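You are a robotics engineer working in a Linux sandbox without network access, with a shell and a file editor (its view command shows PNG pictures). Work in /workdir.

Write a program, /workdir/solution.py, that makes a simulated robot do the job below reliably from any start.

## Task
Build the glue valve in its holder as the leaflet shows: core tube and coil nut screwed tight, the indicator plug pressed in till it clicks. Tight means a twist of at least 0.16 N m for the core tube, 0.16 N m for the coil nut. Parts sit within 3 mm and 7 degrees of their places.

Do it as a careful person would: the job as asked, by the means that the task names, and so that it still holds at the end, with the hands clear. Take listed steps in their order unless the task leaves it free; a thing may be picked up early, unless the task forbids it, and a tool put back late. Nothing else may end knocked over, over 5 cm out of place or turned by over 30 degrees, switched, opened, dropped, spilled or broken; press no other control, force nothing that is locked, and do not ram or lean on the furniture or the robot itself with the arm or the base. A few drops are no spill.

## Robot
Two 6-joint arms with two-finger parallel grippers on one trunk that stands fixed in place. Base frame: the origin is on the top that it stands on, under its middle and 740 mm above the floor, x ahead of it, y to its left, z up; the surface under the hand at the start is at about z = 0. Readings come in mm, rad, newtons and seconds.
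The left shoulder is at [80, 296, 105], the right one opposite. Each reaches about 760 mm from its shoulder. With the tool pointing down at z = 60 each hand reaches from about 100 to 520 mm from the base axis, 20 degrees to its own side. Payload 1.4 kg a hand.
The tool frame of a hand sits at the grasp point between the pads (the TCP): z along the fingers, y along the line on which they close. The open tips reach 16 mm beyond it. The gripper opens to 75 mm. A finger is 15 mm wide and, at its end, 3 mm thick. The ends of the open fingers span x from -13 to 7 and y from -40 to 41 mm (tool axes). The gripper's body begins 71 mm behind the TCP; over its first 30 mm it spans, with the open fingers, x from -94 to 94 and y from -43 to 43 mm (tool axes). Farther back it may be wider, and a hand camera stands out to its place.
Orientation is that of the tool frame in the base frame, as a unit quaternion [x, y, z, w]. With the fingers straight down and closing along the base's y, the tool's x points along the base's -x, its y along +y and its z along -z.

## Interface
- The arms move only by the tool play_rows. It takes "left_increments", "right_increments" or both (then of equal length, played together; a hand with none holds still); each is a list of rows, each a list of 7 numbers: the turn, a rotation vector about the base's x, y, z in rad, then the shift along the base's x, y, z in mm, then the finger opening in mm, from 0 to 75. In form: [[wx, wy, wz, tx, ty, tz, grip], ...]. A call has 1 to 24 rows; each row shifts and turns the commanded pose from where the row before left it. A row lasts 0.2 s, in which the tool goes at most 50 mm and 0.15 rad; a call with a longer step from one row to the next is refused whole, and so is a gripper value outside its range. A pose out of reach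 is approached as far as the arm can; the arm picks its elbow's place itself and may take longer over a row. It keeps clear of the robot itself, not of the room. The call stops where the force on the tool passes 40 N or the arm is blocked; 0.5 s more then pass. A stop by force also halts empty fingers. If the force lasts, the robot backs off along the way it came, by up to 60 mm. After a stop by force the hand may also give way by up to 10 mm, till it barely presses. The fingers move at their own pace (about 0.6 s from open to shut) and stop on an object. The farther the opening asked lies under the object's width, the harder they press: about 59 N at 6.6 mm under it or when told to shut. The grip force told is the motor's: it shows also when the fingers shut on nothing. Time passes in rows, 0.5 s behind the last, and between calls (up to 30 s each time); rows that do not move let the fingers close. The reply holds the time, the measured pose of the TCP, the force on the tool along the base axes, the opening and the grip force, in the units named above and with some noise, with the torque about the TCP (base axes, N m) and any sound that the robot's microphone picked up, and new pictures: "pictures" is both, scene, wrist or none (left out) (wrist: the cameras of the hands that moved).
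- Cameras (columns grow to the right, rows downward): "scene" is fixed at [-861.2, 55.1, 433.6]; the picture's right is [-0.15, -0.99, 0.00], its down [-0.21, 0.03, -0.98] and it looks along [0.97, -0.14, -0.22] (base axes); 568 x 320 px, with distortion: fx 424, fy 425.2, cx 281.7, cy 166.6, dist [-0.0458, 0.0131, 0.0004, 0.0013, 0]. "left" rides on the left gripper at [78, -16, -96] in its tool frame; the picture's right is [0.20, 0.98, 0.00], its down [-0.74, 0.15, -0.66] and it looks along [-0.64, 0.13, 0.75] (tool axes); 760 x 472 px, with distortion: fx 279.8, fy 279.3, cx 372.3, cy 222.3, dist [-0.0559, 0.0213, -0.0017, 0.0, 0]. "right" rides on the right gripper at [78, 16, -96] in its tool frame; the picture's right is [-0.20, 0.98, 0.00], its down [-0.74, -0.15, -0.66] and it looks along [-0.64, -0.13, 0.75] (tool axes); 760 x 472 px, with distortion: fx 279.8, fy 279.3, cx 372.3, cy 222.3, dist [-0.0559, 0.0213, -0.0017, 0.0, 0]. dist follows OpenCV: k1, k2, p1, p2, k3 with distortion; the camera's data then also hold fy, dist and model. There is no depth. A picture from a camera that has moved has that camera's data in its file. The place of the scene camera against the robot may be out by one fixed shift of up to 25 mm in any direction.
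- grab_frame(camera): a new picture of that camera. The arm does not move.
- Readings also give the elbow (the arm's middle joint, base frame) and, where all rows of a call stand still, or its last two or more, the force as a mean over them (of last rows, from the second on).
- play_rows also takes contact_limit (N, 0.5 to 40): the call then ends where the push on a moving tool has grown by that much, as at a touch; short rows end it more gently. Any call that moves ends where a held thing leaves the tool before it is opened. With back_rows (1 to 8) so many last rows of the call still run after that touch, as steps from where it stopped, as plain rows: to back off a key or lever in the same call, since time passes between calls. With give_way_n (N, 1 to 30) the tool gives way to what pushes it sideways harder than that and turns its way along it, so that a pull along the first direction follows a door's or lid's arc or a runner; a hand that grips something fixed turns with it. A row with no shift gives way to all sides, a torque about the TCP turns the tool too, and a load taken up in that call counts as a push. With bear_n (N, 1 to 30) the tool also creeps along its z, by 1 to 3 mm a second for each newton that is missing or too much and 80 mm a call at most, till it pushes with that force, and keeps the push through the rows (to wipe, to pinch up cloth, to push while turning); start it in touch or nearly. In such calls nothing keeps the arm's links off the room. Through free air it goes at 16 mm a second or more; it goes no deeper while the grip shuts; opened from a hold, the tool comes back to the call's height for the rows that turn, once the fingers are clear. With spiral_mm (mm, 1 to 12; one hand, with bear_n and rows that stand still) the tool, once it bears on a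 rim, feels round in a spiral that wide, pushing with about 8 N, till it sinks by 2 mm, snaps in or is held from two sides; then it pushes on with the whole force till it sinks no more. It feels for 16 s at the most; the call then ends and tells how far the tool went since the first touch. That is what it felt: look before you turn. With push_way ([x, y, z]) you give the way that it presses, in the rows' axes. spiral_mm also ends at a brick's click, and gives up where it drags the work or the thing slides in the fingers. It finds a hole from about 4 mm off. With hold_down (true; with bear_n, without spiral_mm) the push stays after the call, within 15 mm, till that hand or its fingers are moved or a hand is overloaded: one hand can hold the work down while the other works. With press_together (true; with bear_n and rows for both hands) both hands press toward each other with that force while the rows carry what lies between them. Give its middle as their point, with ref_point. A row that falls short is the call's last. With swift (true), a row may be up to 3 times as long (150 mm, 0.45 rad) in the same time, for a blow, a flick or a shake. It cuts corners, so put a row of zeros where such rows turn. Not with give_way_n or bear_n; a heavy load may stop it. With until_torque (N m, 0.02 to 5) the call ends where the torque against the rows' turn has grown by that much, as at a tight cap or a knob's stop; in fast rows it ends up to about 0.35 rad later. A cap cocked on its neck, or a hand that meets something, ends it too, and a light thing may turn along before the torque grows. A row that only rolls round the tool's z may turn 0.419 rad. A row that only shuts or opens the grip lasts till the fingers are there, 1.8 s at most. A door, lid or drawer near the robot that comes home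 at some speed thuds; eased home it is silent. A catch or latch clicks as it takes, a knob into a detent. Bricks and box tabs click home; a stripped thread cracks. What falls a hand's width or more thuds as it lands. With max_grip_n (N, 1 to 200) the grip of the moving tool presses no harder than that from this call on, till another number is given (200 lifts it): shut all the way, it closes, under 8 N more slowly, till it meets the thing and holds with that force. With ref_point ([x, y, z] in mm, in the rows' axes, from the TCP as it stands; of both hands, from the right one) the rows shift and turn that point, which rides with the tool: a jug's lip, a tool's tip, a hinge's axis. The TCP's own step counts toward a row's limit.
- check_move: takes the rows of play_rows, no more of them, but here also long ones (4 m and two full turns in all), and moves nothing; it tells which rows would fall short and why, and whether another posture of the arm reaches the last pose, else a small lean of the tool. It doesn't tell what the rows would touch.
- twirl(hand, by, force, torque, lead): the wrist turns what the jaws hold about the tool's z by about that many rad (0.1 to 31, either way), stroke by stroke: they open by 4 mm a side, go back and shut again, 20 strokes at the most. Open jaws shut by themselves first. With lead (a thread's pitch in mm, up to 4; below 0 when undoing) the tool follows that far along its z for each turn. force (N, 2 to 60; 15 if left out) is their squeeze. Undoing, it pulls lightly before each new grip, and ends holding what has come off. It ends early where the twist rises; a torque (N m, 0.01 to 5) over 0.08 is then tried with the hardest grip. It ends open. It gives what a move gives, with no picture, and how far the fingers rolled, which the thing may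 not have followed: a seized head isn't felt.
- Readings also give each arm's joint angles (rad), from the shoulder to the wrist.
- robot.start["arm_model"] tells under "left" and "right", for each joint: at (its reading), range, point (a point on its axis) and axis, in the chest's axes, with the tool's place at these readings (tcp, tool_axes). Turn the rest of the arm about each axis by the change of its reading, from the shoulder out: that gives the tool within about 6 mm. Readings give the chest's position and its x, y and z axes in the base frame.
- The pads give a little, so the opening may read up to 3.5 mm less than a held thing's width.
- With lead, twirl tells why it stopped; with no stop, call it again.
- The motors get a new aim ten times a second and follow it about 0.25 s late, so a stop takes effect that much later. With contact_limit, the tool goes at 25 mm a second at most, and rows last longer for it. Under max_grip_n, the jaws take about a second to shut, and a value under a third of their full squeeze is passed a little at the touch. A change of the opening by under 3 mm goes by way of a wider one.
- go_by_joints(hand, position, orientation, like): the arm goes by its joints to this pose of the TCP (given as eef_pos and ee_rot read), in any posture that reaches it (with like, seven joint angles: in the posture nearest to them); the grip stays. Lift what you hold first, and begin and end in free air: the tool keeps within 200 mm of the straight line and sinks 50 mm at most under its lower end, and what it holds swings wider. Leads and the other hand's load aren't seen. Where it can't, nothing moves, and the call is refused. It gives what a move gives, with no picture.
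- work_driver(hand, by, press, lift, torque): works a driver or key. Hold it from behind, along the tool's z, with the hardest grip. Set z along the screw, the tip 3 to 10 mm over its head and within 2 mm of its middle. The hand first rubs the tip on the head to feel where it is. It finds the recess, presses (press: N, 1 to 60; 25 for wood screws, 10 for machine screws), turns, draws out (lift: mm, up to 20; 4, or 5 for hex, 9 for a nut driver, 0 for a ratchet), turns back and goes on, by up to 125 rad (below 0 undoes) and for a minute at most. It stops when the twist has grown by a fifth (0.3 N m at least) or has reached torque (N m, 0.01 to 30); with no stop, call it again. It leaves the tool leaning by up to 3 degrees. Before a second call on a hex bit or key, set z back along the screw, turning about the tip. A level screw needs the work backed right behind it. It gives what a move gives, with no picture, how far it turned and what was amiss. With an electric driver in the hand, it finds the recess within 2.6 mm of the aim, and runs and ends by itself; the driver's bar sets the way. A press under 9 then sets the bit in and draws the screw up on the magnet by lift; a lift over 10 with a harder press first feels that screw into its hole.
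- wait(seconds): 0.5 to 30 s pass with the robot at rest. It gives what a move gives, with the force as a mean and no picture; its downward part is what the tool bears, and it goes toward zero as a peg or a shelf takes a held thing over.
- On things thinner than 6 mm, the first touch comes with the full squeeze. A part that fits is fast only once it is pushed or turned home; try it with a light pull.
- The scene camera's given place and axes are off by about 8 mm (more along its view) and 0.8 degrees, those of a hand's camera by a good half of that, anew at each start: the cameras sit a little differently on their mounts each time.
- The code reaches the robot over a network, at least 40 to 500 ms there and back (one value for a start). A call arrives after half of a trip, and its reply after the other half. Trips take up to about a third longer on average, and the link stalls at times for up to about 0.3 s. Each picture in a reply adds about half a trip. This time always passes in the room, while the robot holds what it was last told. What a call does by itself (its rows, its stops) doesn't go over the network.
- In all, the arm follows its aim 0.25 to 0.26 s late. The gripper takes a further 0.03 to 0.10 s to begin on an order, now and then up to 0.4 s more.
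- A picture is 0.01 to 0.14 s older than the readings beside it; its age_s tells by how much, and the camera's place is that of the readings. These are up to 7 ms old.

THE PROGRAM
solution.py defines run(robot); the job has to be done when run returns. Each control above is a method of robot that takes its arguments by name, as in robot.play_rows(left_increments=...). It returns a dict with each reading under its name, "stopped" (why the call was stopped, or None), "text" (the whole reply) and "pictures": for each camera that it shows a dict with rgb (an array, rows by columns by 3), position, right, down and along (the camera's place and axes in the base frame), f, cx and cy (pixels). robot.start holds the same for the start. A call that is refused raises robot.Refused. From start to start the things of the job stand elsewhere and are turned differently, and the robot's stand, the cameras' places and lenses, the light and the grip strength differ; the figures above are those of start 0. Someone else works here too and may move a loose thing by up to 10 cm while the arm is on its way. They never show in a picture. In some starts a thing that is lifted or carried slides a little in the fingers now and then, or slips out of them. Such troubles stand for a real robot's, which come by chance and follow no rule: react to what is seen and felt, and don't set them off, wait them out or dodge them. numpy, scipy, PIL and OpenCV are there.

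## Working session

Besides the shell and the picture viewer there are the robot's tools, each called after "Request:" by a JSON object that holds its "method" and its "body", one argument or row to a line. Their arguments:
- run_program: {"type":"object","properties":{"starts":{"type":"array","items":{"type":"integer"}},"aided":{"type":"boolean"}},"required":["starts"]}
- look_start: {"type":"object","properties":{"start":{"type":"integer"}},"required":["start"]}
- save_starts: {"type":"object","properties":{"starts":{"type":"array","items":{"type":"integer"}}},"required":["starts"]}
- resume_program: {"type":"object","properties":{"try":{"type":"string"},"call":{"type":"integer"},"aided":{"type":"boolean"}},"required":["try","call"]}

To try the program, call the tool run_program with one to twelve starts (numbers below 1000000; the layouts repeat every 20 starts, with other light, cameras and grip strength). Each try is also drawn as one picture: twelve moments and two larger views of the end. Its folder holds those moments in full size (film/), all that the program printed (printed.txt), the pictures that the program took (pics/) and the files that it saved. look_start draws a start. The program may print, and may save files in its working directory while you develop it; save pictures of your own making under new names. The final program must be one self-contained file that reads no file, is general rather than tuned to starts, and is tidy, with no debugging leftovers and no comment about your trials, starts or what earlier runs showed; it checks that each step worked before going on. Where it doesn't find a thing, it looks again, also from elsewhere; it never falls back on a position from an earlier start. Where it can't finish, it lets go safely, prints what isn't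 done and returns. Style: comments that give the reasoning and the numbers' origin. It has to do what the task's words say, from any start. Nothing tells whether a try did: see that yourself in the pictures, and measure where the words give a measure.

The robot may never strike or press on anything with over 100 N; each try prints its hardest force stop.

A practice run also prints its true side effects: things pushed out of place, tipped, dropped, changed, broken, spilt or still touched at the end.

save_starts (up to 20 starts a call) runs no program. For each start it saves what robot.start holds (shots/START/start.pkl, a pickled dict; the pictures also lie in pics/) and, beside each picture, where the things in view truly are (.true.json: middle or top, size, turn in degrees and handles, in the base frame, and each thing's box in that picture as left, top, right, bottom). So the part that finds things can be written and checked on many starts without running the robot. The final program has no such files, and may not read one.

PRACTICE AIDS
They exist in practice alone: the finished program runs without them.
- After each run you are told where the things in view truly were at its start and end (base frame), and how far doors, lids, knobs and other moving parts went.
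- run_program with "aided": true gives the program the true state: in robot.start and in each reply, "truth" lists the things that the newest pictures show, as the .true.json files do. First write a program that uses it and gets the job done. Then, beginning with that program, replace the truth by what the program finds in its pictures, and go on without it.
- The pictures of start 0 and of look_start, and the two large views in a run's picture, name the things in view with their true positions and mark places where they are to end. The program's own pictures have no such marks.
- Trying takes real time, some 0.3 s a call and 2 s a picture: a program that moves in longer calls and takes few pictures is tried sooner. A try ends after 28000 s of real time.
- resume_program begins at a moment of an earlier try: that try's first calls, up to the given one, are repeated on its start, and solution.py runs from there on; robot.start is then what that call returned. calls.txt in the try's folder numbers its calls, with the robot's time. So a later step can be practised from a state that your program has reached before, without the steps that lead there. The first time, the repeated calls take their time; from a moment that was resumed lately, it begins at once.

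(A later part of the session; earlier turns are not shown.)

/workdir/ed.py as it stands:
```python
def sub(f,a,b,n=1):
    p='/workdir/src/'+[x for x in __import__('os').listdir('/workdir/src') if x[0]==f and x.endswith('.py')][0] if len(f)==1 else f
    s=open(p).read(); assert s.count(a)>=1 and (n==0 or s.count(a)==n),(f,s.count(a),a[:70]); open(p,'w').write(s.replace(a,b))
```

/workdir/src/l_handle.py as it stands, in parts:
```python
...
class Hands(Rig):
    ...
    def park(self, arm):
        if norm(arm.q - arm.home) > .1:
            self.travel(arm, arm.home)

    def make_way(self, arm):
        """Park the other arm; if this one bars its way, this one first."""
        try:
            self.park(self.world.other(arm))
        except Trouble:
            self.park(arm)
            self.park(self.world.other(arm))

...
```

```bash
cd /workdir; cat src/k_plan.py
```

```text
# ---------------------------------------------------------------- where parts go, and how to hold them

class Step:
    """How a part goes in: its nose (a height on it) enters at the mouth (a point) of its mate.

    Depths count down from there. clear: it passes over what is built so far. gates: it has to be
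    lined up. lead: the hand has to bring it this far. enough: seen this deep, it is past any catch
    (or on its thread). seat: it ends. grips: (height of the pads on it, its width there, directions,
    how poor a hold that is). yaws: its allowed turns against the mate, if it is not round.
    """

    def __init__(self, mate, mouth, nose, depths, grips, yaws=None, squeeze=30, gates=(0,)):
        self.mate, self.mouth, self.nose = mate, mouth, nose
        self.clear, self.lead, self.enough, self.seat = depths
        self.grips, self.yaws, self.squeeze, self.gates = grips, yaws, squeeze, gates


ANY = range(0, 360, 10)
STEPS = {
    'body': Step('holder', (0, 0, 35.8), 0, (-7, 10, 8, 10), [(20, 36, (0, 180), 0), (33.5, 19.7, ANY, 3)], yaws=(0,)),
    'nozzle': Step('body', (0, 0, 35.3), 20.8, (-28, 3.5, 24, 26.5), [(33.2, 12.9, ANY, 0), (25.5, 12.9, ANY, 2), (13, 7.2, ANY, 4)]),
    'needle': Step('body', (0, 0, 35.3), 14.8, (-22, 6, 6, 8.5), [(30, 12.6, ANY, 0), (20, 12.6, ANY, 3)]),
    'spring': Step('needle', (0, 0, 48), 0, (-8, 6, 4.5, 8), [(15.3, 12, ANY, 0), (8, 12, ANY, 3)], squeeze=15),
    'tube': Step('body', (0, 0, 35.7), 0, (-42, 6.5, 4.5, 9.7), [(28, 18, ANY, 0)], gates=(-24, 0)),
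    'coil': Step('tube', (0, 0, 50), 0, (-22, 36, 33, 36), [(20, 35.8, ANY, 0), (34.5, 35.8, ANY, 4)], yaws=(180,)),
    'nut': Step('tube', (0, 0, 65), 0, (-7, 6, 4, 14), [(11, 26.2, ANY, 0), (7, 26.2, ANY, 3)]),
    'plug': Step('coil', (33.3, 0, 26), 0, (-17, 8, 5.5, 8), [(22, 17.8, (0, 180), 0), (27, 21.6, (90, 270), 3)], yaws=(0, 180)),
}


def place_of(world, name, depth, yaw=0):
    """A part's pose on its way into the valve."""
    step = STEPS[name]
    mouth = apply(world.at(step.mate), step.mouth)
    facing = heading(world.at('coil' if name == 'plug' else 'holder')[:, 0])
    return pose(mouth - (depth + step.nose) * Z) @ turn(Z, facing + yaw)


def depth_of(world, name):
    return place_of(world, name, 0)[2, 3] - world.at(name)[2, 3]


def at_valve(world, name):
    """Whether a part is on, in or over its place."""
    return norm((world.last_seen(name) - place_of(world, name, 0))[:2, 3]) < 15


def lifted(T, heights):
    """Poses (..., 4, 4) raised by each of some heights: (..., n, 4, 4)."""
    return pose(np.outer(heights, Z)) @ T[..., None, :, :]


@functools.lru_cache
def grasps_of(name):
    """All ways to hold a part with the pads parallel to its axis, as a table.

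    `tool` is the tool's pose in the part's frame. Grasps of one `kind` differ only by a turn
    about that axis. A thin part that lies is held by the very ends of the pads.
    """
    rows = []
    for height, width, directions, poor in STEPS[name].grips:
        for lean, back in itertools.product(np.arange(-150, 151, 7.5), (0, 2, 3.5) if width < 14 else (0, 2)):
            if not back or 40 < abs(lean) < 140:
                tools = pose(height * Z) @ turn(Z, directions) @ turn(Y, 180 - lean) @ pose(-PAD - back * Z)
                free = gap_to([(MODELS[name], np.eye(4))], moved_balls(tools, hand_balls(width + 2))) > .5
                # The hand may come 4 mm too deep; a finger should not then land on the part.
                risky = gap_to([(MODELS[name], np.eye(4))], moved_balls(tools @ pose(4 * Z), hand_balls(width + 12))) < .5
                kind = len(rows)
                rows += [(tools[k], width, directions[k], kind, poor + back / 2 + 8 * risky[k]) for k in np.flatnonzero(free)]
    return np.rec.array(rows, [('tool', float, (4, 4)), ('width', float), ('direction', float), ('kind', int), ('poor', float)])


Move = collections.namedtuple('Move', 'cost arm grasp spot')       # spot None: into the valve


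class Planner:
    """Chooses arms and grasps for a part. `spent` (mm and degrees) is taken off the safety margins."""

    def __init__(self, world, name, spent=0):
        self.world, self.name, self.step, self.grasps, self.spent = world, name, STEPS[name], grasps_of(name), spent
        self.things, self.arms = world.placed(but=[name]), list(world.arms.values())

    def cost(self, arm, poses, openings):
        """How poorly an arm can run through each row of tool poses; infinite if it can't."""
        q = arm.angles(poses)
        slack = np.minimum(arm.links.slack(q), np.nan_to_num(q[..., 2]) / DEG - 30).min(1)
        ok = (slack + self.spent > 3.5) & (abs(np.diff(q, axis=1)).max((1, 2)) < 1)
        cost = np.full(len(poses), np.inf)
        if ok.any():
            balls = moved_balls(poses[ok], hand_balls(np.broadcast_to(openings, ok.shape)[ok, None]))
            tips, rest = balls[:, :, FINGERTIP], np.concatenate([balls[:, :, ~FINGERTIP], link_balls(arm, q[ok])[:, :, 3:]], 2)
            gap, floor = gap_to(self.things, tips).min(1), height_of(tips).min(1)
            other = self.world.other(arm)
            wide = np.min([gap_to(self.things, rest), height_of(rest)], (0, 2))
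            wide = np.minimum(wide, gap_to_arm(other, other.home, rest[:, 0]) + 5)
            reach = norm(poses[ok, 0, :2, 3] - arm.links.base[:2])
            posture = (q[ok, 0, 4] / DEG / 60) ** 2 + (q[ok, 0, 5] / DEG / 100) ** 2 + (np.maximum(reach - 400, 0) / 100) ** 2
            with np.errstate(divide='ignore'):
                tight = [4, 1.5, 1, 10] / np.maximum(np.c_[slack[ok] - 3, gap - 1, floor - .7, wide - 5] + self.spent, 0)
            # What looks like clutter may be the floor beyond the bench's edge, so it only weighs heavily.
            cost[ok] = posture + tight.sum(1) + 25 * (self.world.gap_to_clutter(rest[:, 0]) < 10)
        return cost

    def on_bench(self, arm, T, among=True):
        """The cost of each grasp for taking the part from a pose, or for leaving it there."""
        tools = T @ self.grasps.tool
        ok = among & (abs(tools[:, 2, 1]) < .08) & (tools[:, 2, 2] < -.5)       # pads upright, hand from above
        cost = np.full(len(tools), np.inf)
        if ok.any():
            cost[ok] = self.cost(arm, lifted(tools[ok], (0, 14, 30)), self.grasps.width[ok] + 12)
        return cost + self.grasps.poor + 6 * (1 + tools[:, 2, 2])

    def in_valve(self, arm, tools, widths):
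        """The cost of leading the part in with these tool poses (in the frame of its place)."""
        low = place_of(self.world, self.name, self.step.lead) @ tools
        ok = low[:, 2, 2] < -.3
        cost = np.full(len(tools), np.inf)
        cost[ok] = self.cost(arm, lifted(low[ok], np.linspace(0, self.step.lead - self.step.clear, 3)),
                             np.broadcast_to(widths, ok.shape)[ok] + 6)
        # A camera that looks from above tells best how far the part is off to the side.
        sight = low[:, :3, :3] @ unit(PAD - arm.belief.value[arm.name, 'camera'][:3, 3])
        return cost + 4 * (1 - sight[:, 2] ** 2) + 2 * (1 + low[:, 2, 2])

    def to_valve(self, arm):
        """The cost of each grasp at the valve, with the part turned as suits it best."""
        costs = np.min([self.in_valve(arm, turn(Z, yaw) @ self.grasps.tool, self.grasps.width) for yaw in self.step.yaws or (0,)], 0)
        for kind in () if self.step.yaws else np.unique(self.grasps.kind):
            costs[self.grasps.kind == kind] = costs[self.grasps.kind == kind].min()
        return costs

    def best_yaw(self, arm):
        """How to turn the part in the valve, as it sits in the hand now."""
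        yaws = np.array(self.step.yaws or range(0, 360, 5))
        costs = self.in_valve(arm, turn(Z, yaws) @ inv(self.world.belief.value[self.name]), arm.opening)
        return yaws[costs.argmin()] if np.isfinite(costs.min()) else None

    def strokes(self, height, width):
        """The arm, and tool poses in the part's frame, that turn it farthest clockwise in one go.

        With the hand upright the wrist's roll does that; far from the shoulder the hand has to lean.
        """
        place, options = place_of(self.world, self.name, self.step.seat), []
        for arm, lean in itertools.product(self.arms, np.arange(-45, 46, 7.5)):
            tools = pose(height * Z) @ turn(Z, range(720, 0, -6)) @ turn(Y, 180 - lean) @ pose(-PAD)
            fine = np.tile(self.cost(arm, lifted(place @ tools[:60], (0, 10)), width + 14) < 6, 2)
            smooth = abs(np.diff(arm.angles(place @ tools), axis=0)).max(1) < .25
            runs = np.split(np.arange(120), np.flatnonzero(~(fine[:-1] & fine[1:] & smooth)) + 1)
            run = max(runs, key=len)
            options.append((len(run) - abs(lean) / 4, arm, tools[run]))
        _, arm, tools = max(options, key=lambda option: option[0] - 99 * (len(option[2]) < 8))
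        if len(tools) < 8:
            raise Trouble('neither hand has room to turn the %s' % self.name)
        return arm, tools

    def cheapest(self, costs, spot=None):
        a, k = np.unravel_index(np.argmin(costs), np.shape(costs))
        return Move(costs[a][k], self.arms[a], self.grasps[k], spot)

    def where_it_is(self):
        costs = np.array([self.on_bench(arm, self.world.at(self.name)) for arm in self.arms])
        if np.isinf(costs.min()):
            raise Trouble('neither hand can take the %s where it is' % self.name)
        return costs

    def plan(self, avoid=()):
        """The next move: into the valve, or first to a spot on the bench from where that goes well."""
        self.world.respin(self.name, Z)
        T, arms, here = self.world.at(self.name), self.arms, self.where_it_is()
        for move in avoid:                          # what has failed is tried again only if nothing else is left
            here[arms.index(move.arm), norm((self.grasps.tool - move.grasp.tool)[:, :3, :3]).max(1) < .4] += 3
        there = np.array([self.to_valve(arm) for arm in arms])
        moves = [self.cheapest(here + there)]
        if moves[0].cost > there.min() + 9 or np.isinf(there.min()):
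            tilts = (-90,) if self.name in ('nozzle', 'needle') else (0,) if T[2, 2] > -.7 else (-90, 90)
            for spot in self.spots(turn(Y, tilts)):
                onward = min((self.on_bench(arm, spot, c < there.min() + 4) + c).min() for arm, c in zip(arms, there))
                if np.isinf(onward) and T[2, 2] > -.7 and len(moves) + np.isfinite(moves[0].cost) > 1:
                    continue
                leave = np.array([self.on_bench(arm, spot, c < here.min() + 4) for arm, c in zip(arms, here)])
                move = self.cheapest(here + leave, spot)
                moves += [move._replace(cost=3 + move.cost / 3 + min(onward, 60 - 20 * spot[2, 2]))] * int(np.isfinite(move.cost))
        move = min(moves, key=lambda move: move.cost)
        if np.isinf(move.cost):
            raise Trouble('neither hand can bring the %s into the valve' % self.name)
        return move

    def spots(self, turns):
        """Poses for the part on free bench before the robot, in one of these stances."""
        chance = np.random.default_rng(1)
        spots = chance.uniform((190, -330), (430, 330), (1500, 2))
        bare = (self.world.wood_at(spots[:, None] + np.mgrid[-40:41:10, -40:41:10].reshape(2, -1).T) > -.3).all(1)
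        free = gap_to(self.things, np.insert(spots, 2, [[10], [0]], 1)[:, None], 100) > 60
        return [resting(self.name, turn(Z, chance.uniform(0, 360)) @ chance.choice(turns), spot) for spot in spots[bare & free][:250]]

    def spot_for(self, arm):
        """Where to leave the part as the hand holds it now: at rest if that can be, else as it is turned."""
        self.world.respin(self.name, -arm.T[:3, 2])
        held, ways = self.world.belief.value[self.name], ways_to_rest(self.name)
        for R in [*ways[:2][::-1 if self.name == 'nozzle' else 1], *ways[2:], pose(R=self.world.at(self.name)[:3, :3])]:
            spots = np.array(self.spots([R]))
            costs = self.cost(arm, lifted(spots @ inv(held), (1, 14, 30)), arm.opening + 9)
            if np.isfinite(costs.min()):
                return spots[costs.argmin()]
        raise Trouble('no place to put the %s down' % self.name)
```

```bash
cd /workdir; cat src/l_handle.py
```

```text
# ---------------------------------------------------------------- taking and leaving parts

class Hands(Rig):
    @staticmethod
    def stance(arm, inward, reach, height, pitch):
        """A posture with the tool in the arm's own plane; `inward` and `pitch` in degrees."""
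        swivel = turn(Z, -inward * np.sign(arm.links.base[1]))
        return arm.angles(pose((*arm.links.base[:2], height)) @ swivel @ pose(reach * X) @ turn(Y, 180 - pitch))

    def choose_home(self, arm):
        """Where an idle arm waits: swung outward, as far as the wall allows."""
        homes = np.array([self.stance(arm, -outward, 210, 165, 3) for outward in (60, 75, 45, 30, 15)])
        arm.home = homes[np.minimum(self.room(arm, homes)[:, 0], 35).argmax()]

    def park(self, arm):
        if norm(arm.q - arm.home) > .1:
            self.travel(arm, arm.home)

    def make_way(self, arm):
        """Park the other arm; if this one bars its way, this one first."""
        try:
            self.park(self.world.other(arm))
        except Trouble:
            self.park(arm)
            self.park(self.world.other(arm))

    def raised(self, arm, q, mm):
        """A posture with the tool higher by leaning the shoulder back, and no other joint moved."""
        return q - np.multiply.outer(mm, [0, 1, 0, 0, 0, 0]) / -arm.links.jacobian(q)[2, 1]

    def sink(self, arm, mm):
        """Lower (or raise) the tool with the shoulder alone: the other joints stick, so it does not stray."""
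        self.follow(arm, self.raised(arm, arm.q, -np.linspace(0, mm, int(abs(mm)) + 2)[1:]))

    def above(self, arm, T, mm):
        """A tool pose higher up: straight, or on the shoulder's arc where the wrist is at its end."""
        straight = pose(mm * Z) @ T
        return straight if arm.links.slack(arm.angles(straight)) > 2 else arm.tool(self.raised(arm, arm.angles(T), mm))

    def lift(self, arm, mm):
        """Go up; a held part that is in the valve comes out of it all the way."""
        held = self.held_by(arm)
        if held and at_valve(self.world, held):
            mm = max(mm, depth_of(self.world, held) - STEPS[held].clear + 3)
        self.line(arm, self.above(arm, arm.T, mm), 4)

    def overhead(self, arm, T):
        """A posture over a tool pose, with the hand and its load clear of any loose part."""
        q = arm.angles(self.above(arm, T, 30))
        return self.raised(arm, q, max(0, 76 - self.room(arm, q[None])[0, 1]))

    def viewpoint(self, arm, points, distances, across=None):
        """A free posture from which the camera shows these points, from the side of `across` if given."""
        target, eye = points.mean(0), self.world.belief.value[arm.name, 'camera'][:3, 3]
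        sights = (turn(Z, range(0, 360, 15))[:, None] @ turn(Y, range(110, 180, 12))).reshape(-1, 1, 1, 4, 4)
        # The target stands 22 degrees off the tool's axis: in the picture, and clear of the fingers.
        poses = pose(target) @ sights @ pose(np.outer(distances, -Z))[:, None] @ turn(Z, range(0, 360, 20)) @ turn(Y, 22) @ pose(-eye)
        q = arm.angles(poses.reshape(-1, 4, 4))
        q = q[(arm.links.slack(q) > 5) & (q[:, 2] > 25 * DEG)]
        eyes = arm.tool(q)[:, :3] @ np.r_[eye, 1]
        merit = -norm(eyes - target) / 150 - (q[:, 4] ** 2 + q[:, 5] ** 2) / 10
        if across is not None:
            merit += 2 * norm(np.cross(unit(target - eyes), unit(across))) + abs(np.cross(unit(target - eyes), unit(across))[:, 2])
        other = self.world.other(arm)
        hiding, found = self.world.placed() + [(hand_model(round(other.opening)), other.T)], []
        order = np.argsort(-merit)
        for some in np.array_split(order, len(order) // 100 + 1) if len(order) else ():
            for k in some[(self.room(arm, q[some]) > [35, 76]).all(1)][:30]:
                sight = points - eyes[k]
                found.append((merit[k] + 4 * np.mean(first_hit(hiding, eyes[k], unit(sight)) > norm(sight) - 1), k))
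            if len(found) > 100:
                break
        return q[max(found)[1]] if found else None

    def lookout(self, points, across=None):
        """A picture of some points by the nearer hand that is free and can see them, or None."""
        for arm in sorted(self.world.arms.values(), key=lambda arm: norm(arm.links.base - points.mean(0))):
            with contextlib.suppress(Trouble):
                self.make_way(arm)
                view = self.viewpoint(arm, points, (190, 240, 310), across)
                if view is not None:
                    self.fingers(arm, 75)
                    self.travel(arm, view)
                    return self.look(arm)

    def find(self, name, near, within, shots, looks=16):
        """Look for a thing, from ever new places, till two pictures agree on it."""
        world, shots, checks = self.world, list(shots), 0
        spots = near + np.mgrid[-1:1:11j, -1:1:11j].T.reshape(-1, 2) * within
        spots = np.insert(spots[(norm(spots - near) <= within) & (spots[:, 0] > 100)], 2, 10, 1)
        spots = spots[gap_to(world.placed(but=MODELS.keys() - {'leaflet'}), np.insert(spots, 3, 0, 1)[:, None]) > 20]
        order = norm(spots[:, :2] - near) / within
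        for _ in range(looks):
            finder = Finder(world, name, shots, near, within)
            sighting = finder.best()
            if sighting and sighting.views > 1 and (sighting.usual or checks):
                return finder.accept(sighting)
            if sighting and (checks := checks + 1) % 3:
                points = apply(sighting.T, part_points(name)[:, :3])
                shot = self.lookout(points, points.mean(0) - shots[-1].eye)
            else:
                # Next is the spot that pictures have shown least, the nearer ones first.
                seen = sum((label_at(finder.paints[shot], shot.pixels(spots[None]))[0] != HIDDEN) * (250 / norm(spots - shot.eye)) ** 2 for shot in shots)
                k = (seen + order).argmin()
                order[k] += 2
                shot = self.lookout(spots[k] + 25 * np.array([X, -X, Y, -Y]))
            shots += [shot] * bool(shot)
        raise Trouble('the %s is not to be found' % name)

    def expect(self, arm, name, least=.35):
        """Look whether a part, and any other loose thing in view, is where it should be."""
        world, shot = self.world, self.look(arm)
        fit = shot.seen.get(name)
        missing = [other for other in LOOSE if other != name and other in world.carrier and world.is_gone(shot, other)]
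        for other in missing:
            world.lose(other)
        if missing or fit is None or fit.quality < least or fit.surprise > 5:
            raise Trouble('the %s is not seen where it was' % (missing + [name])[0])

    def reach(self, arm, goal, look):
        """Bring the open fingers down to the pose goal(), with a look() at each stage."""
        self.travel(arm, self.overhead(arm, goal()))
        look(.35)
        self.line(arm, self.above(arm, goal(), 30))
        self.settle(arm, self.above(arm, goal(), 30), PAD, 2.5, 3, 6)
        self.line(arm, self.above(arm, goal(), 14), 5)
        look(.3)
        self.settle(arm, self.above(arm, goal(), 14), PAD, 1.2, 1.5, 4)
        self.line(arm, pose(2 * Z) @ goal(), 4)
        self.settle(arm, goal(), PAD, .7, 1.5, .7)
        look(.22)
        self.settle(arm, goal(), PAD, .7, 1.5, .7)

    def seize(self, name, move):
        world, arm, grasp = self.world, move.arm, move.grasp
        self.make_way(arm)
        self.fingers(arm, grasp.width + 12)
        middle = carry(-world.at(name)[:3, :3] @ middle_of(name)[0])
        world.belief.loosen(name, middle @ spread((2, 2, 0), (0, 0, 6.1)) @ middle.T)     # it may have been nudged
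        self.reach(arm, lambda: world.at(name) @ grasp.tool, lambda least: self.expect(arm, name, least))
        self.fingers(arm, 0, STEPS[name].squeeze)
        if not -4 < arm.opening - grasp.width < 2:
            raise Trouble('the fingers closed to %.0f mm on the %s' % (arm.opening, name))
        world.grasped(name, arm)
        self.look(arm)

    def take(self, name, move):
        self.seize(name, move)
        self.lift(move.arm, 30)
        self.expect(move.arm, name, .3)

    def let_go(self, arm, name):
        """Open the fingers a little and lift them clear."""
        self.play(arm, [arm.q])
        self.world.attach(name, None)
        self.fingers(arm, arm.opening + 9)
        self.lift(arm, 24)

    def put_down(self, name, arm, spot):
        world = self.world
        goal = lambda height: pose(height * Z) @ spot @ inv(world.belief.value[name])
        self.make_way(arm)
        self.travel(arm, self.overhead(arm, goal(0)))
        self.line(arm, goal(12))
        self.look(arm)
        self.settle(arm, goal(8), PAD, 3, 1, 4)
        self.line(arm, goal(-1), 3)
        self.look(arm)
        self.let_go(arm, name)
        world.belief.loosen(name, spread((2, 2, 1), 2))
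        self.look(arm)
```

```bash
cd /workdir; cat src/m_build.py
```

```text
# ---------------------------------------------------------------- putting parts into the valve

# Where a part is tried in turn (mm): a miss is mostly the picture's, and under a millimetre.
TRIES = [(0, 0, 0), (0, 0, 0), *apply(pose(), [(.8, 0, 0), (-.8, 0, 0), (0, .8, 0), (0, -.8, 0)]),
         (1.1, 1.1, 0), (-1.1, -1.1, 0), (1.1, -1.1, 0), (-1.1, 1.1, 0)]
SPECK = np.mgrid[-3:4, -3:4, 0:1].T.reshape(-1, 3)      # points of a level square, 6 mm wide
TIGHT = .16         # N m
# Height of the pads and width of the knurled ring, and the twist to aim for. The nut's twist goes
# through the tube: were it the greater, the tube would turn on and take the coil along.
THREADED = {'tube': (10.5, 30, .45), 'nut': (11, 26.2, .25)}


class Builder(Hands):
    def __init__(self, robot):
        super().__init__(robot)
        self.fixed = set()          # parts that are on their thread or have clicked: pulling them would lift the valve

    def depth(self, name):
        return depth_of(self.world, name)

    def yaw(self, name):
        return heading(self.world.at(name)[:, 0]) - heading(place_of(self.world, name, 0)[:, 0])

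    def is_in(self, name, depth=None, degrees=12):
        """Whether a part stands in the valve deep enough, upright and turned as the leaflet shows."""
        T, step = self.world.at(name), STEPS[name]
        turned = min(abs((self.yaw(name) - yaw + 180) % 360 - 180) for yaw in step.yaws) if step.yaws else 0
        return (norm((T - place_of(self.world, name, 0))[:2, 3]) < 3 and self.depth(name) > (depth or step.enough)
                and angle_between(T[:3, 2], Z) < 6 + 6 * (name == 'spring') and turned < degrees)

    def goal(self, name, depth, yaw):
        """The tool's pose that has the held part at this depth."""
        return place_of(self.world, name, depth, yaw) @ inv(self.world.belief.value[name])

    def doubt(self, name):
        """How well it is known (mm) where a part's nose is, sideways from its mate."""
        (T, G), (mate, H) = self.world.frame(name), self.world.frame(STEPS[name].mate)
        nose = apply(T, STEPS[name].nose * Z)
        return np.sqrt(self.world.belief.cov((carry(nose - T[:3, 3]) @ G - carry(nose - mate[:3, 3]) @ H)[:2]).trace())

    def witnesses(self, arm, name):
        """The arms whose cameras see a held part and its mate; the free one goes to look from the side."""
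        world, step, other = self.world, STEPS[name], self.world.other(arm)
        points = np.vstack([apply(world.at(thing), part_points(thing)[:, :3]) for thing in (name, step.mate)])
        points = points[norm(points - apply(world.at(step.mate), step.mouth)) < 45]
        view = self.viewpoint(other, points, (200, 240, 290, 340), points.mean(0) - arm.camera_frame()[0][:3, 3])
        with contextlib.suppress(Trouble):
            if view is not None:
                self.travel(other, view)
                self.look(other)
                return [arm, other]
        return [arm]

    def hover(self, arm, name, place, eyes, ease=1):
        """Hold the part so that 3 mm of the shoulder's swing alone bring the tool to place()."""
        nose = apply(self.world.belief.value[name], STEPS[name].nose * Z)
        over = lambda: arm.tool(self.raised(arm, arm.angles(place()), 3.))
        if arm.T[2, 3] - over()[2, 3] > 9:
            self.settle(arm, pose((arm.T[2, 3] - place()[2, 3]) * Z) @ place(), nose, 1, 1.5, 3)
            self.line(arm, pose(3 * Z) @ over(), 4)
        for _ in range(3):
            self.realign(arm)
            self.settle(arm, over(), nose, .35 * ease, 1.2, 1.2)
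            for eye in eyes:
                self.look(eye)
            if self.settle(arm, over(), nose, .5 * ease, 1.5, 1.5, tries=0):
                break

    def offer(self, arm, name, place, eyes):
        """Line a part up and lower it. Aimed 8 mm deep, it presses on a rim with a few newtons."""
        self.hover(arm, name, place, eyes)
        self.sink(arm, (arm.T - place())[2, 3] + 8)

    def offer_corner(self, arm, attempt, eyes):
        """The body fits its pocket to about 0.3 mm and a degree, which is closer than a picture tells.

        Tilted by 5 degrees both ways it dips one corner in by 3 mm. It is slid against the two walls
        there and turned to and fro till it drops. The corners away from the inlet come first.
        """
        def tilted(corner, depth, slide):
            T = place_of(self.world, 'body', depth) @ pose(slide * corner) @ turn(np.cross(Z, corner), 5)
            return T @ inv(self.world.belief.value['body'])

        slack = lambda corner: min(arm.links.slack(arm.angles(tilted(corner, -6, -2))), 4)
        corners = sorted((-X - Y, -X + Y, X - Y, X + Y), key=slack, reverse=True)
        corner = corners[attempt % max(sum(slack(corner) > 1 for corner in corners), 1)]
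        self.line(arm, tilted(corner, -7, -2), 4)
        self.hover(arm, 'body', lambda: tilted(corner, -3, -2), eyes, 2)
        dip = self.raised(arm, arm.q, -np.linspace(0, -1 - self.depth('body'), 5)[1:])
        slide = arm.angles(np.array([tilted(corner, -1 + k / 6, k - 2) for k in range(1, 7)]))
        press = self.raised(arm, slide[-1], -np.arange(1., 9))
        sweep = press[-1] + np.outer(3.5 * np.sin(np.arange(1, 21) * np.pi / 10), [0, 0, 0, 0, 0, DEG])
        self.follow(arm, np.vstack([dip, slide, press, sweep]))

    def insert(self, name, arm):
        """Carry the held part over the valve and lead it in."""
        world, step = self.world, STEPS[name]
        yaw = Planner(world, name, spent=2.5).best_yaw(arm)
        if yaw is None:
            raise Trouble('the %s does not sit in the fingers as planned' % name)
        self.travel(arm, arm.angles(self.goal(name, step.clear - 3, yaw)))
        world.may_have_turned(name, 3)
        self.expect(arm, name, .3)
        eyes = [arm]
        for gate in step.gates:
            for k, aside in enumerate(TRIES):
                if len(eyes) == 1 and (k == 1 or not k and self.doubt(name) > .6):
                    eyes = self.witnesses(arm, name)
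                if name == 'body':
                    self.offer_corner(arm, k, eyes)
                else:
                    self.offer(arm, name, lambda: pose(aside) @ self.goal(name, gate, yaw), eyes)
                self.look(arm)
                # A nozzle that is held low stops on the fingertips at once; its shank is in, so it is let go.
                if self.depth(name) > gate + min(2.5, step.lead / 2.3) or name == 'nozzle' and k > 2:
                    break
                self.sink(arm, gate - (7 if name == 'body' else 4) - self.depth(name))
            else:
                raise Trouble('the %s does not go in' % name)
        if self.depth(name) < step.lead - 1 or name == 'body':
            self.line(arm, self.goal(name, step.lead + 1, yaw), 3)
            self.look(arm)

    def press(self, name, arm):
        """Push with growing force till the snap is heard; from 16 N on the valve would tip in its holder.

        A plug that sits askew in the fingers does not snap. Let go, it rights itself in the socket.
        """
        for _ in range(3):
            for force in (4, 5, 7, 9, 11):
                if not self.snapped:
                    self.play(arm, [arm.aim] * 8, bear_n=force, push_way=[0, 0, -1])
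            self.realign(arm)
            if self.snapped:
                return self.fixed.add(name)
            self.world.attach(name, None)
            self.fingers(arm, arm.opening + 8)
            self.fingers(arm, 0, STEPS[name].squeeze)
            self.world.grasped(name, arm)
            self.world.belief.loosen(name, self.world.slip(name))
            self.look(arm)
        raise Trouble('it does not click')

    def straighten(self, name):
        """Turn the coil on its tube till it points as the leaflet shows, before the nut clamps it."""
        world = self.world
        world.may_have_turned(name, 4)
        self.lookout(apply(world.at(name), MODELS[name][-1].corners))
        for _ in range(3):
            if self.is_in(name, degrees=3):
                return
            planner = Planner(world, name)
            move = planner.cheapest(planner.where_it_is())
            self.seize(name, move)
            try:
                for _ in range(2):
                    self.settle(move.arm, self.goal(name, self.depth(name), 180), PAD, 1, 1, 1.5, tries=6)
                    self.look(move.arm)
            finally:
                self.let_go(move.arm, name)
            world.may_have_turned(name, 2)
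            self.look(move.arm)

    def shows_in_valve(self, name, shot, yaw):
        """Look for a part at all depths of its way in, and set it down at the one that fits best."""
        world, step, fits = self.world, STEPS[name], []
        mate, G = world.frame(step.mate)
        play, wobble = {'needle': (.4, 2), 'spring': (1, 3)}.get(name, (.4, 1))

        def expect(depth):
            T = place_of(world, name, depth, yaw)
            world.set_down(name, T, spread((play, play, 1.2), (wobble, wobble, 3)), carry(T[:3, 3] - mate[:3, 3]) @ G)

        deepest = 8 if name == 'nozzle' else step.seat          # from 13 mm on, the collar hides the nozzle
        for depth in np.arange(deepest, max(deepest - 28, -3), -2.5):
            expect(depth)
            fit = world.fit(shot, name)
            fits.append((fit.quality * (fit.count >= 20) - fit.surprise / 30, depth, fit))
        merit, depth, fit = max(fits, key=lambda one: one[0])
        expect(depth)
        if name == 'nozzle':
            merit *= np.mean(label_at(shot.paints, shot.pixels(apply(fit.T, SPECK + 32 * Z)[None])) == BRASS) > .6
        if merit > .3:
            world.absorb(shot, name, fit)
        return merit > .3

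    def nozzle_is_down(self):
        """Seen from above, the empty bore is blue: log(blue / red) is 1.4 or more over the wood's. With brass in it, under 0.6."""
        bore = apply(self.world.at('body'), SPECK + 28 * Z)
        if not (shot := self.lookout(bore)):
            return False
        pixels = shot.pixels(apply(self.world.at('body'), SPECK + 31 * Z)[None])
        red, blue, _ = np.median(sample(tints(shot.rgb), pixels)[0], axis=0) - shot.arm.wood
        if blue - red < .9:
            self.world.set_down('nozzle', place_of(self.world, 'nozzle', STEPS['nozzle'].seat), spread(.5, 1))
        return blue - red < .9

    def inspect(self, name, shot=None):
        """Whether a part that left the hand is in the valve: by the picture at hand, else by new ones.

        The picture at hand is from above and tells the depth poorly, so it can only confirm.
        """
        last, place = self.world.lost[name], place_of(self.world, name, STEPS[name].lead)
        points = apply(place, part_points(name)[:, :3])
        points = points[points[:, 2] >= np.median(points[:, 2])]
        for k in range(bool(not shot), 2 if name == 'nozzle' else 3):
            if k:
                shot = self.lookout(points, points.mean(0) - shot.eye if shot else X + Y)
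            if shot and self.shows_in_valve(name, shot, heading(last[:, 0]) - heading(place[:, 0])) and (k or self.is_in(name)):
                return True
            self.world.set_down(name, last, spread(1, 1))
            self.world.lose(name)
        return name == 'nozzle' and self.nozzle_is_down()

    def twist(self, arm, name, again=False):
        """The torque against a clockwise turn about a part's axis, with the joints' friction in it."""
        if again:
            self.play(arm, [arm.aim])
        lever = (arm.T[:3, 3] - self.world.at(name)[:3, 3]) / 1000
        return (self.reply[arm.name + '_moment'] + np.cross(lever, self.reply[arm.name + '_force']))[2]

    def stroke(self, arm, name, poses):
        """Turn the hand through these poses, and tell the twist after every third (18 degrees)."""
        for k in range(1, len(poses) - 2, 3):
            self.follow(arm, arm.angles(poses[k:k + 3]))
            yield self.twist(arm, name)

    def screw(self, name, height, width, aim):
        """Turn a part down its thread, stroke by stroke, till it is tight.

        The joints' friction shows in the twist, so each reading is taken against those of the
        earlier strokes at the same angle, the first of them made with open fingers. They scatter by
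        0.03 N m, so a high one is read three times. It is also tight if the pads slip above the limit.
        """
        world = self.world
        arm, tools = Planner(world, name).strokes(height, width)
        axis = inv(world.at('holder')) @ place_of(world, name, 0)
        poses = lambda up: world.at('holder') @ axis @ pose((up - self.depth(name)) * Z) @ tools
        tight = lambda: twists[-1] > aim or min(twists[-5:]) > TIGHT + .02
        self.make_way(arm)
        self.fingers(arm, width + 16)
        self.reach(arm, lambda: poses(0)[0], lambda _: self.look(arm))
        free, twists = [list(self.stroke(arm, name, poses(-1)))], [0]
        while not tight():
            if len(twists) > 200:                   # ten turns; either thread has less than seven
                raise Trouble('it does not get tight')
            self.follow(arm, arm.angles(poses(1)[::-1]))
            self.realign(arm)
            self.look(arm)
            self.settle(arm, poses(0)[0], PAD, .8, 1.5, 1.5)
            self.fingers(arm, 0, 45)
            if abs(arm.opening - width) > 4:
                raise Trouble('the fingers do not find it')
            self.fixed.add(name)
            readings = []
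            for reading, usual in zip(self.stroke(arm, name, poses(-1)), np.median(free, axis=0)):
                readings.append(reading)
                if reading - usual > TIGHT:
                    reading = np.mean([reading] + [self.twist(arm, name, again=True) for _ in range(2)])
                twists.append(reading - usual)
                if tight():
                    break
            free.append(readings)
            self.play(arm, [arm.q])
            self.fingers(arm, width + 16)
            world.belief.value[name] = pose(-len(readings) / 20 * Z) @ world.at(name)      # about 1 mm a turn
            world.belief.loosen(name, spread((.1, .1, .5), .3))
        print('The %s is tight: %.2f N m.' % (name, max(twists[-5:])))
        self.lift(arm, 30)
        self.look(arm)
```

```bash
cd /workdir; cat src/n_task.py; cat dev/log.py dev/common.py dev/e2.py dev/e3.py
```

```text
# ---------------------------------------------------------------- the job

class Job(Builder):
    def survey(self):
        """Look round with both hands; find the holder, which also tells the arms' errors, and then the rest."""
        world = self.world
        for arm in world.arms.values():
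            arm.home = self.stance(arm, -10, 180, 160, 3)
            self.park(arm)
        for arm in world.arms.values():
            pictures = []
            for inward, far in (-10, 0), (25, 0), (60, 0), (60, 1), (25, 1), (-10, 1):
                self.travel(arm, self.stance(arm, inward, *((250, 235, 22) if far else (190, 165, 3))))
                pictures.append(self.picture(arm))
                world.shots.append(Shot(pictures[-1], arm))
            world.learn_camera(arm, pictures)
            self.park(arm)
        self.find('holder', np.array([350, 0]), 450, world.shots)
        world.set_down('leaflet', find_leaflet(world), spread(1, 1))
        for name in LOOSE:
            world.lost[name] = world.at('holder') @ pose(-100 * Y)
            sighting = (finder := Finder(world, name, world.shots, world.at('holder')[:2, 3], 450)).best()
            if sighting and sighting.views > 1 and sighting.usual:
                finder.accept(sighting)
        for arm in world.arms.values():
            self.choose_home(arm)
        for name in list(world.lost):
            with contextlib.suppress(Trouble):
                in_rack = name in IN_RACK and 'rack' in world.carrier
                self.find(name, world.at('rack' if in_rack else 'holder')[:2, 3], 150 if in_rack else 450, world.shots)
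        world.map_clutter()

    def catch_up(self, name):
        """Find again whatever has been moved or has fallen, first within 150 mm of where it was.

        The part in work may have landed in the valve. Other things can wait till their turn.
        """
        world = self.world
        for thing in filter(world.lost.__contains__, LOOSE):
            with contextlib.suppress(Trouble):
                if not (thing == name and at_valve(world, name) and self.inspect(name)):
                    self.find(thing, world.lost[thing][:2, 3], 150, self.recent, 10)
        if name in world.lost:
            self.find(name, world.at('holder')[:2, 3], 450, self.recent, 24)

    def bring(self, name, failed):
        """Take a part and put it into the valve, or down where it can be taken better."""
        move = Planner(self.world, name).plan(failed)
        failed.append(move)
        self.snapped = False
        self.take(name, move)
        if move.spot is not None:
            self.put_down(name, move.arm, move.spot)
            failed.clear()
            return
        self.insert(name, move.arm)
        if name == 'plug':
            self.press(name, move.arm)
        self.let_go(move.arm, name)
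        self.world.lose(name)
        if not self.inspect(name, self.look(move.arm)):
            raise Trouble('the %s did not stay in the valve' % name)

    def recover(self):
        """Bring the hands up and empty after a trouble, with a held part left on the bench."""
        for arm in sorted(self.world.arms.values(), key=lambda arm: arm.T[2, 3]):
            if self.held_by(arm) == 'plug' and self.snapped:
                self.fixed.add('plug')
                self.let_go(arm, 'plug')
            held = self.held_by(arm)
            if not held and arm.grip < 5:
                self.fingers(arm, arm.opening + 12)
            gap, height = self.room(arm, arm.q[None])[0]
            if held or height < (130 if gap < 15 else 60):
                with contextlib.suppress(Trouble):
                    self.lift(arm, 25)
            held = self.held_by(arm)
            if held:
                self.look(arm)
                self.put_down(held, arm, Planner(self.world, held).spot_for(arm))

    def assemble(self, name):
        world, step, failed, trouble = self.world, STEPS[name], [], None
        for built in PARTS[:PARTS.index(name)]:     # the valve has play in its holder
            if built in world.carrier:
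                world.belief.loosen(built, spread(.15, .15))
        if name == 'plug':
            world.may_have_turned('coil', 3)
        for _ in range(12):
            try:
                if trouble or name in world.lost:
                    self.recover()
                    world.lose(name)
                    self.catch_up(name)
                    trouble = None
                if name in THREADED and (name in self.fixed or self.is_in(name)):
                    if name == 'nut' and name not in self.fixed:
                        self.straighten('coil')
                    self.screw(name, *THREADED[name])
                    if self.depth(name) > step.seat - 2.5:
                        return
                    raise Trouble('it is tight before it is down')
                if name in self.fixed or name != 'plug' and self.is_in(name):
                    return
                self.bring(name, failed)
            except (Trouble, self.robot.Refused) as error:
                print(trouble := '%s: %s' % (name, error))
        raise Trouble('the %s is not in place' % name)

    def check(self):
        """Look at the finished valve from two sides."""
        world, outer, seen = self.world, ('body', 'coil', 'nut', 'plug'), set()
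        for name in outer:
            world.belief.loosen(name, spread(1, 2))
        points = np.vstack([apply(world.at(name), part_points(name)[::4, :3]) for name in outer])
        for across in world.at('holder')[:3, :2].T:
            shot = self.lookout(points, across)
            seen |= {name for name, fit in shot.seen.items() if fit.quality > .3} if shot else set()
        amiss = [name for name in outer if name not in seen or not self.is_in(name, STEPS[name].seat - 2.5, 7)]
        print('Not seen in place at the end: %s.' % ', '.join(amiss) if amiss else 'The valve is built.')


def run(robot):
    job, to_do = Job(robot), list(PARTS)
    try:
        job.survey()
        while to_do:
            job.assemble(to_do[0])
            to_do.pop(0)
        job.check()
    except (Trouble, robot.Refused) as trouble:
        print('Not done: %s (%s)' % (', '.join(to_do), trouble))
    with contextlib.suppress(Trouble, robot.Refused):
        job.recover()
        for arm in job.world.arms.values():
            job.park(arm)
import pickle, time, os, traceback, sys
np.set_printoptions(suppress=True,precision=2,linewidth=170); cv2.setNumThreads(1)
_tr=open('trace.txt','w',buffering=1); _print=print
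def trace(*a): _print(*a,file=_tr)
def print(*a): _print('@%d'%(len(RB[0].log)-1+RB[0].base),*a); trace('***',*a)
RB=[None]
class Logged:
    def __init__(s,robot): RB[0]=s; s._r=robot; s.start=robot.start; s.Refused=robot.Refused; s.log=[dict(call='start',args={},rep=robot.start,h=None,tag=None)]; s.t0=time.time(); s.c0=time.process_time(); s.truth={}; s.base=0
    def __getattr__(s,k):
        def f(**a):
            assert len(s.log)<LIMIT[0],'call limit'; rep=getattr(s._r,k)(**a); lite=dict(rep)
            lite['pictures']={h:{**p,'rgb':cv2.imencode('.jpg',p['rgb'],[1,97,cv2.IMWRITE_JPEG_SAMPLING_FACTOR,0x111111])[1]} for h,p in rep.get('pictures',{}).items()}
            s.log.append(dict(call=k,args=a,rep=lite,h=a.get('camera'),tag=TAG[0]))
            for t in rep.get('truth') or []: s.truth[SHORT.get(t['name'],t['name'])]=t
            if rep['stopped'] or 'short' in rep['text'] or 'hear' in rep['text']: print('!',k,rep['stopped'],[l[:160] for l in rep['text'].split('\n') if 'short' in l or 'hear' in l])
            return rep
        return f
    def save(s): pickle.dump(s.log,open('log.pkl','wb')); print('real',round(time.time()-s.t0),'cpu',round(time.process_time()-s.c0),'sim',s.log[-1]['rep']['time_s'])
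TAG=['']; LIMIT=[1700]
SHORT={'valve body':'body','brass nozzle':'nozzle','armature needle':'needle','return spring':'spring','core tube':'tube','round coil':'coil','coil nut':'nut','indicator plug':'plug','valve parts block':'rack'}
MMD=np.array([1,1,1,DEG,DEG,DEG])
import sys
def truth_pose(t):
    n=SHORT.get(t['name'],t['name']); c=np.array(t['centre']); R=turn(Z,t['yaw']+180*(n=='coil')); off={'body':7.3,'coil':13.5}.get(n,0)
    if t['tilt']>45: return pose(c)@R@turn(X,90)@pose((0,0,-t['size'][2]/2))
    return pose(c)@R@pose((-off,0,-t['size'][2]/2))
def draw(view,things,hiding=(),pad=14,size=400,text=None,gamma=.75,centre=None,mm=45):
    U=[view.outline(m,T,[t for j,t in enumerate(things) if j!=i]+list(hiding),3.5)[1] for i,(m,T) in enumerate(things)]
    c=view.pixels(centre).clip(-500,1500); r=int(mm*280/norm(centre-view.eye)); k=size/(2*r); lo=c.astype(int)-r
    M=np.array([[k,0,(.5-lo[0])*k-.5],[0,k,(.5-lo[1])*k-.5]])
    im=cv2.warpAffine(np.ascontiguousarray(view.rgb[:,:,::-1]),M,(size,size),flags=cv2.INTER_CUBIC); im=(255*(im/255.)**gamma).astype(np.uint8)
    for uu,c in zip(U,[(0,255,0),(255,0,255),(0,255,255),(255,255,0),(0,0,255)]*4):
        for p in (uu-lo+.5)*k-.5:
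            if 0<=min(p) and max(p)<size: cv2.circle(im,(int(round(p[0]*4)),int(round(p[1]*4))),3,c,-1,cv2.LINE_AA,2)
    im=cv2.rotate(im,cv2.ROTATE_180)
    if text: cv2.putText(im,str(text),(3,15),0,.5,(0,0,0),3); cv2.putText(im,str(text),(3,15),0,.5,(255,255,255),1)
    return im
def now(g): return len(g.robot.log)-1+g.robot.base
def show(g,shot,name,text=''):
    W=g.world; n=now(g); os.makedirs('o',exist_ok=True)
    if name not in W.carrier:
        trace(n,text,'(no %s)'%name)
        if name in W.lost: cv2.imwrite(f'o/{n:04d}.jpg',draw(shot,W.placed(),W.hiding(shot)[:2],centre=W.lost[name][:3,3],text=f'{n} {shot.arm.name[0]} lost {name} {text}'))
        return
    c=apply(W.at(name),corners_of(MODELS[name]).mean(0))
    cv2.imwrite(f'o/{n:04d}.jpg',draw(shot,W.placed(),W.hiding(shot)[:2],centre=c,text=f'{n} {shot.arm.name[0]} {name} {text}'))
    T,G=W.frame(name); st=STEPS.get(name); t=g.robot.truth.get(name); fresh=any(SHORT.get(x['name'])==name for x in g.reply.get('truth') or []); rel=''; mate=None
    if st:
        p=apply(T,st.nose*Z); M,GM=W.frame(st.mate); m=apply(M,st.mouth); d=(p-m)@W.at('holder')[:3,:3]
        if norm(d[:2])<40: mate=st.mate; rel=f'xy {d[:2]} depth {-d[2]:.1f} sd {np.sqrt(W.belief.cov((carry(p-T[:3,3])@G-carry(p-M[:3,3])@GM)[:3]).diagonal())}'
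    trace(n,shot.arm.name[0],text,name,' '.join(f'{k[:3]}={v.quality:.2f}/{v.surprise:.1f}' for k,v in shot.seen.items() if k in(name,'holder',mate)),'|',rel,f'z {T[2,3]:.1f} tilt {angle_between(T[:3,2],Z):.1f}',*(('| true',[int(x) for x in t['centre']],'foot',int(t['foot_top_z'][0]),'tilt',t['tilt'],'yaw',int(t['yaw'])) if fresh else ()))
    g.robot.log[-1]['world']=(dict(W.belief.value),{k:v and v.name for k,v in W.carrier.items()},shot.T,shot.own_hand[1],text,name)
_look=Rig.look
def look(g,arm,*a,**k):
    shot=_look(g,arm,*a,**k); f=sys._getframe(1)
    while f.f_code.co_name in('look','<lambda>','<listcomp>','<genexpr>'): f=f.f_back
    show(g,shot,TAG[0] or 'holder',f.f_code.co_name); return shot
Rig.look=look
def checkpoint(g,tag):
    n=now(g); W=g.world
    if not os.path.exists('shots.pkl'): pickle.dump([(x.arm.name,x.stance,dict(rgb=x.rgb,f=x.K[0,0],fy=x.K[1,1],cx=x.K[0,2],cy=x.K[1,2])) for x in W.shots],open('shots.pkl','wb'))
    pickle.dump((n,W.belief.value,W.belief.P,{k:v and v.name for k,v in W.carrier.items()},{h:{k:v for k,v in a.__dict__.items() if k not in('belief','links')} for h,a in W.arms.items()},{k:v for k,v in W.__dict__.items() if k not in('belief','arms','carrier','shots')}),open(f'ck_{tag}.pkl','wb'))
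    trace('CHECKPOINT',tag,n)
def restore(R,path):
    d=os.path.dirname(path); n,value,P,car,arms,rest=pickle.load(open(path,'rb')); st=R.start; R.start=pickle.load(open(d+'/first.pkl','rb'))
    if hasattr(R,'log'): pickle.dump(R.start,open('first.pkl','wb'))
    g=Job(R); R.start=st; R.base=n; W=g.world; g.reply=st; g.fixed={x for x in('tube','nut','plug') if PARTS.index(x)<(PARTS+('check',)).index(path.split('ck_')[1][:-4])}
    W.belief.value.update(value); W.belief.P=P; W.carrier={k:v and W.arms[v] for k,v in car.items()}; W.__dict__.update(rest)
    for h,(q,play),p in pickle.load(open(d+'/shots.pkl','rb')): a=W.arms[h]; a.q,a.play,a.opening=q,play,75; W.shots.append(Shot(p,a))
    for h,x in arms.items(): W.arms[h].__dict__.update(x)
    return g
_assemble=Job.assemble
def assemble(g,name):
    TAG[0]=name; checkpoint(g,name); _assemble(g,name); t=g.robot.truth.get(name)
    trace('*** ok',name,now(g),*((t['foot_top_z'][0],t['tilt']) if t else ()))
Job.assemble=assemble
_plan=Planner.plan
def plan(p,*a):
    m=_plan(p,*a); G=m.grasp.tool; T=p.world.at(p.name)
    (trace if m.spot is None else print)('plan',p.name,round(m.cost,1),m.arm.name,'lean',np.copysign(angle_between(G[:3,2],-Z),-G[2,0]).round(),'at',T[:3,3].round(),None if m.spot is None else m.spot[:3,3].round()); return m
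Planner.plan=plan
_best=Finder.best
def best(f):
    b=_best(f); t=RB[0].truth.get(f.name); trace('find',f.name,len(f.shots),b and (round(b.merit,2),b.views,apply(b.T,f.middle).round(),b.T[2,2].round(1)),t and (t['centre'],t['tilt'])); return b
Finder.best=best
_lookout=Hands.lookout
def lookout(g,points,*a):
    sh=_lookout(g,points,*a); trace('lookout',points.mean(0).round(),sh and (sh.arm.name,sh.eye.round())); return sh
Hands.lookout=lookout
_pulse=Rig.pulse
def pulse(g,arm,wanted):
    q,aim,kick=arm.q.copy(),arm.aim.copy(),arm.kick.copy(); _pulse(g,arm,wanted); g.robot.log[-1]['pulse']=(arm.name,q,aim,kick,wanted,arm.q.copy(),arm.aim.copy())
Rig.pulse=pulse
_play=Rig.play
def play(g,arm,aims,**k):
    q,aim=arm.q.copy(),arm.aim.copy(); r=_play(g,arm,aims,**k); g.robot.log[-1]['play']=(arm.name,q,aim,np.array(aims),arm.q.copy(),g.held_by(arm),sys._getframe(1).f_code.co_name); return r
Rig.play=play
_stroke=Builder.stroke
def stroke(g,arm,name,poses):
    R=[]
    try:
        for r in _stroke(g,arm,name,poses): R.append(r); yield r
    finally: trace('stroke',now(g),arm.name[0],np.round(R,2),arm.opening,g.reply[arm.name+'_grasp_force'])
Builder.stroke=stroke
_check=Job.check
def check(g):
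    checkpoint(g,'check'); _check(g); trace('final',*[(n,round(g.depth(n),1),round((g.yaw(n)+90)%180-90,1)) for n in('body','coil','nut','plug')])
    print(*['%s %d/%d/%d'%(n[:3],t['foot_top_z'][0],t['tilt'],t['yaw']) for n in PARTS if (t:=g.robot.truth.get(n))])
Job.check=check
_run=run
def run(robot):
    R=Logged(robot); pickle.dump(R.start,open('first.pkl','wb'))
    try: _run(R)
    except Exception: print(traceback.format_exc()[-900:])
    R.save()
def run(robot):
    R=Logged(robot); path,last=open('/workdir/dev/resume.txt').read().split()
    try:
        g=restore(R,path)
        for name in PARTS[PARTS.index(path.split('ck_')[1][:-4]):PARTS.index(last)+1]: g.assemble(name)
        if last=='plug': g.check()
    except Exception: print(traceback.format_exc()[-900:])
    R.save()
```

```bash
cd /workdir; cat ed.py; cat off.py; cat a3.py; python3 - <<'E'
from ed import sub
sub('j',"arm.aim, arm.grip = arm.q, 75.","arm.aim, arm.home, arm.grip = arm.q, arm.q, 75.")
sub('n',"""        for arm in job.world.arms.values():
            job.park(arm)
""","""        for arm in job.world.arms.values():
            job.make_way(arm)
""")
E
time python3 a3.py 13 5
```

```text
def sub(f,a,b,n=1):
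    p='/workdir/src/'+[x for x in __import__('os').listdir('/workdir/src') if x[0]==f and x.endswith('.py')][0] if len(f)==1 else f
    s=open(p).read(); assert s.count(a)>=1 and (n==0 or s.count(a)==n),(f,s.count(a),a[:70]); open(p,'w').write(s.replace(a,b))
from rp import *
def world_from(path):
    d=os.path.dirname(path); n,value,P,car,arms,rest=pickle.load(open(path,'rb')); W=World(pickle.load(open(d+'/first.pkl','rb')))
    W.belief.value.update(value); W.belief.P=P; W.carrier={k:v and W.arms[v] for k,v in car.items()}; W.__dict__.update(rest)
    for h,x in arms.items(): W.arms[h].__dict__.update(x)
    for h,(q,play),p in pickle.load(open(d+'/shots.pkl','rb')): a=W.arms[h]; a.q,a.play,a.opening=q,play,75; W.shots.append(Shot(p,a))
    for h,x in arms.items(): W.arms[h].__dict__.update(x)
    return W
def desc(m):
    G=m.grasp.tool
    return '%.1f %s lean %.0f h %.1f w %.0f'%(m.cost,m.arm.name[0],np.copysign(angle_between(G[:3,2],-Z),-G[2,0]),apply(G,PAD)[2],m.grasp.width)+('' if m.spot is None else ' -> %s z%.0f'%(m.spot[:2,3].round(),m.spot[2,2]))
from rp import *
from multiprocessing import Pool
TP={r[0]:r[2] for r in pickle.load(open('v/tints.pkl','rb'))}
def err(n,T,U):
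    m=middle_of(n)[0]; d=norm(apply(T,m)-apply(U,m))
    if n in ROUND: a=angle_between(T[:3,2],U[:3,2])
    else:
        a=norm(rotvec(T@inv(U)))/DEG
        if n in('rack','plug'): a=min(a,norm(rotvec(T@turn(Z,180)@inv(U)))/DEG)
    return d,a
def one(s):
    cv2.setNumThreads(1); W,shots,TR=shots_of(s); t0=time.time(); W.shots=shots; out=f'{s}:'
    for n in ['holder',*LOOSE]:
        F=Finder(W,n,shots,*(((350,0),450) if n=='holder' else (W.at('holder')[:2,3],450))); U=TP[s][n] if n=='holder' else truth_pose(TR[n]) if n in TR else None
        if not (B:=F.best()): out+=f' {n} NONE'; continue
        ok=B.views>1 and B.usual
        if ok: F.accept(B)
        if n=='holder': W.set_down('leaflet',find_leaflet(W),spread(1,1)); out+=f" {W.at(n)[:2,3].round()} {heading(W.at(n)[:,0]):.0f}"
        e=err(n,W.at(n) if ok else B.T,U) if U is not None else (999,999)
        out+=f' {n[:4]}{B.views}'+('' if ok else '?')+(f'({B.merit:.1f})' if B.merit<.6 else '')+(f' BAD({e[0]:.0f},{e[1]:.0f})' if e[0]>20 or e[1]>10 else '')
    W.map_clutter(); im=cv2.cvtColor(np.where(W.clutter<0,0,255).astype(np.uint8),cv2.COLOR_GRAY2BGR); im=cv2.resize(im,None,fx=3,fy=3,interpolation=cv2.INTER_NEAREST)
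    for k,t in TR.items(): cv2.circle(im,(int((t['centre'][1]+705)*.3),int((t['centre'][0]+5)*.3)),3,(0,160,0) if k in MODELS else (0,0,255),-1)
    im=cv2.copyMakeBorder(cv2.rotate(im,cv2.ROTATE_180),2,2,2,2,0,value=(255,0,0)); cv2.putText(im,str(s),(200,205),0,.5,(255,0,255),1); cv2.imwrite(f'v/cl_{s:02d}.png',im)
    pickle.dump((W.belief.value,W.belief.P,W.carrier,W.clutter),open(f'v/w_{s:02d}.pkl','wb'))
    print(out,round(time.time()-t0),flush=True)
if __name__=='__main__':
    Pool(2).map(one,[int(a) for a in sys.argv[1:]] or range(20),1)
    mont(sorted(glob.glob('v/cl_*')),4,'v/a.png')multiprocessing.pool.RemoteTraceback: 
"""
Traceback (most recent call last):
  File "/workdir/a3.py", line 21, in one
    W.map_clutter(); im=cv2.cvtColor(np.where(W.clutter<0,0,255).astype(np.uint8),cv2.COLOR_GRAY2BGR); im=cv2.resize(im,None,fx=3,fy=3,interpolation=cv2.INTER_NEAREST)
    ~~~~~~~~~~~~~^^
  File "/workdir/v/_all.py", line 772, in map_clutter
    apart = gap_to(self.placed(), np.insert(spots, 2, [[5], [0]], -1)[..., None, :]) > 20
                                  ~~~~~~~~~^^^^^^^^^^^^^^^^^^^^^^^^^^
ValueError: could not broadcast input array from shape (2,1,1) into shape (71,141,1)
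"""

The above exception was the direct cause of the following exception:

Traceback (most recent call last):
  File "/workdir/a3.py", line 27, in <module>
    Pool(2).map(one,[int(a) for a in sys.argv[1:]] or range(20),1)
    ~~~~~~~~~~~^^^^^^^^^^^^^^^^^^^^^^^^^^^^^^^^^^^^^^^^^^^^^^^^^^^
ValueError: could not broadcast input array from shape (2,1,1) into shape (71,141,1)

real	0m51.756s
user	1m37.096s
sys	0m1.495s
```

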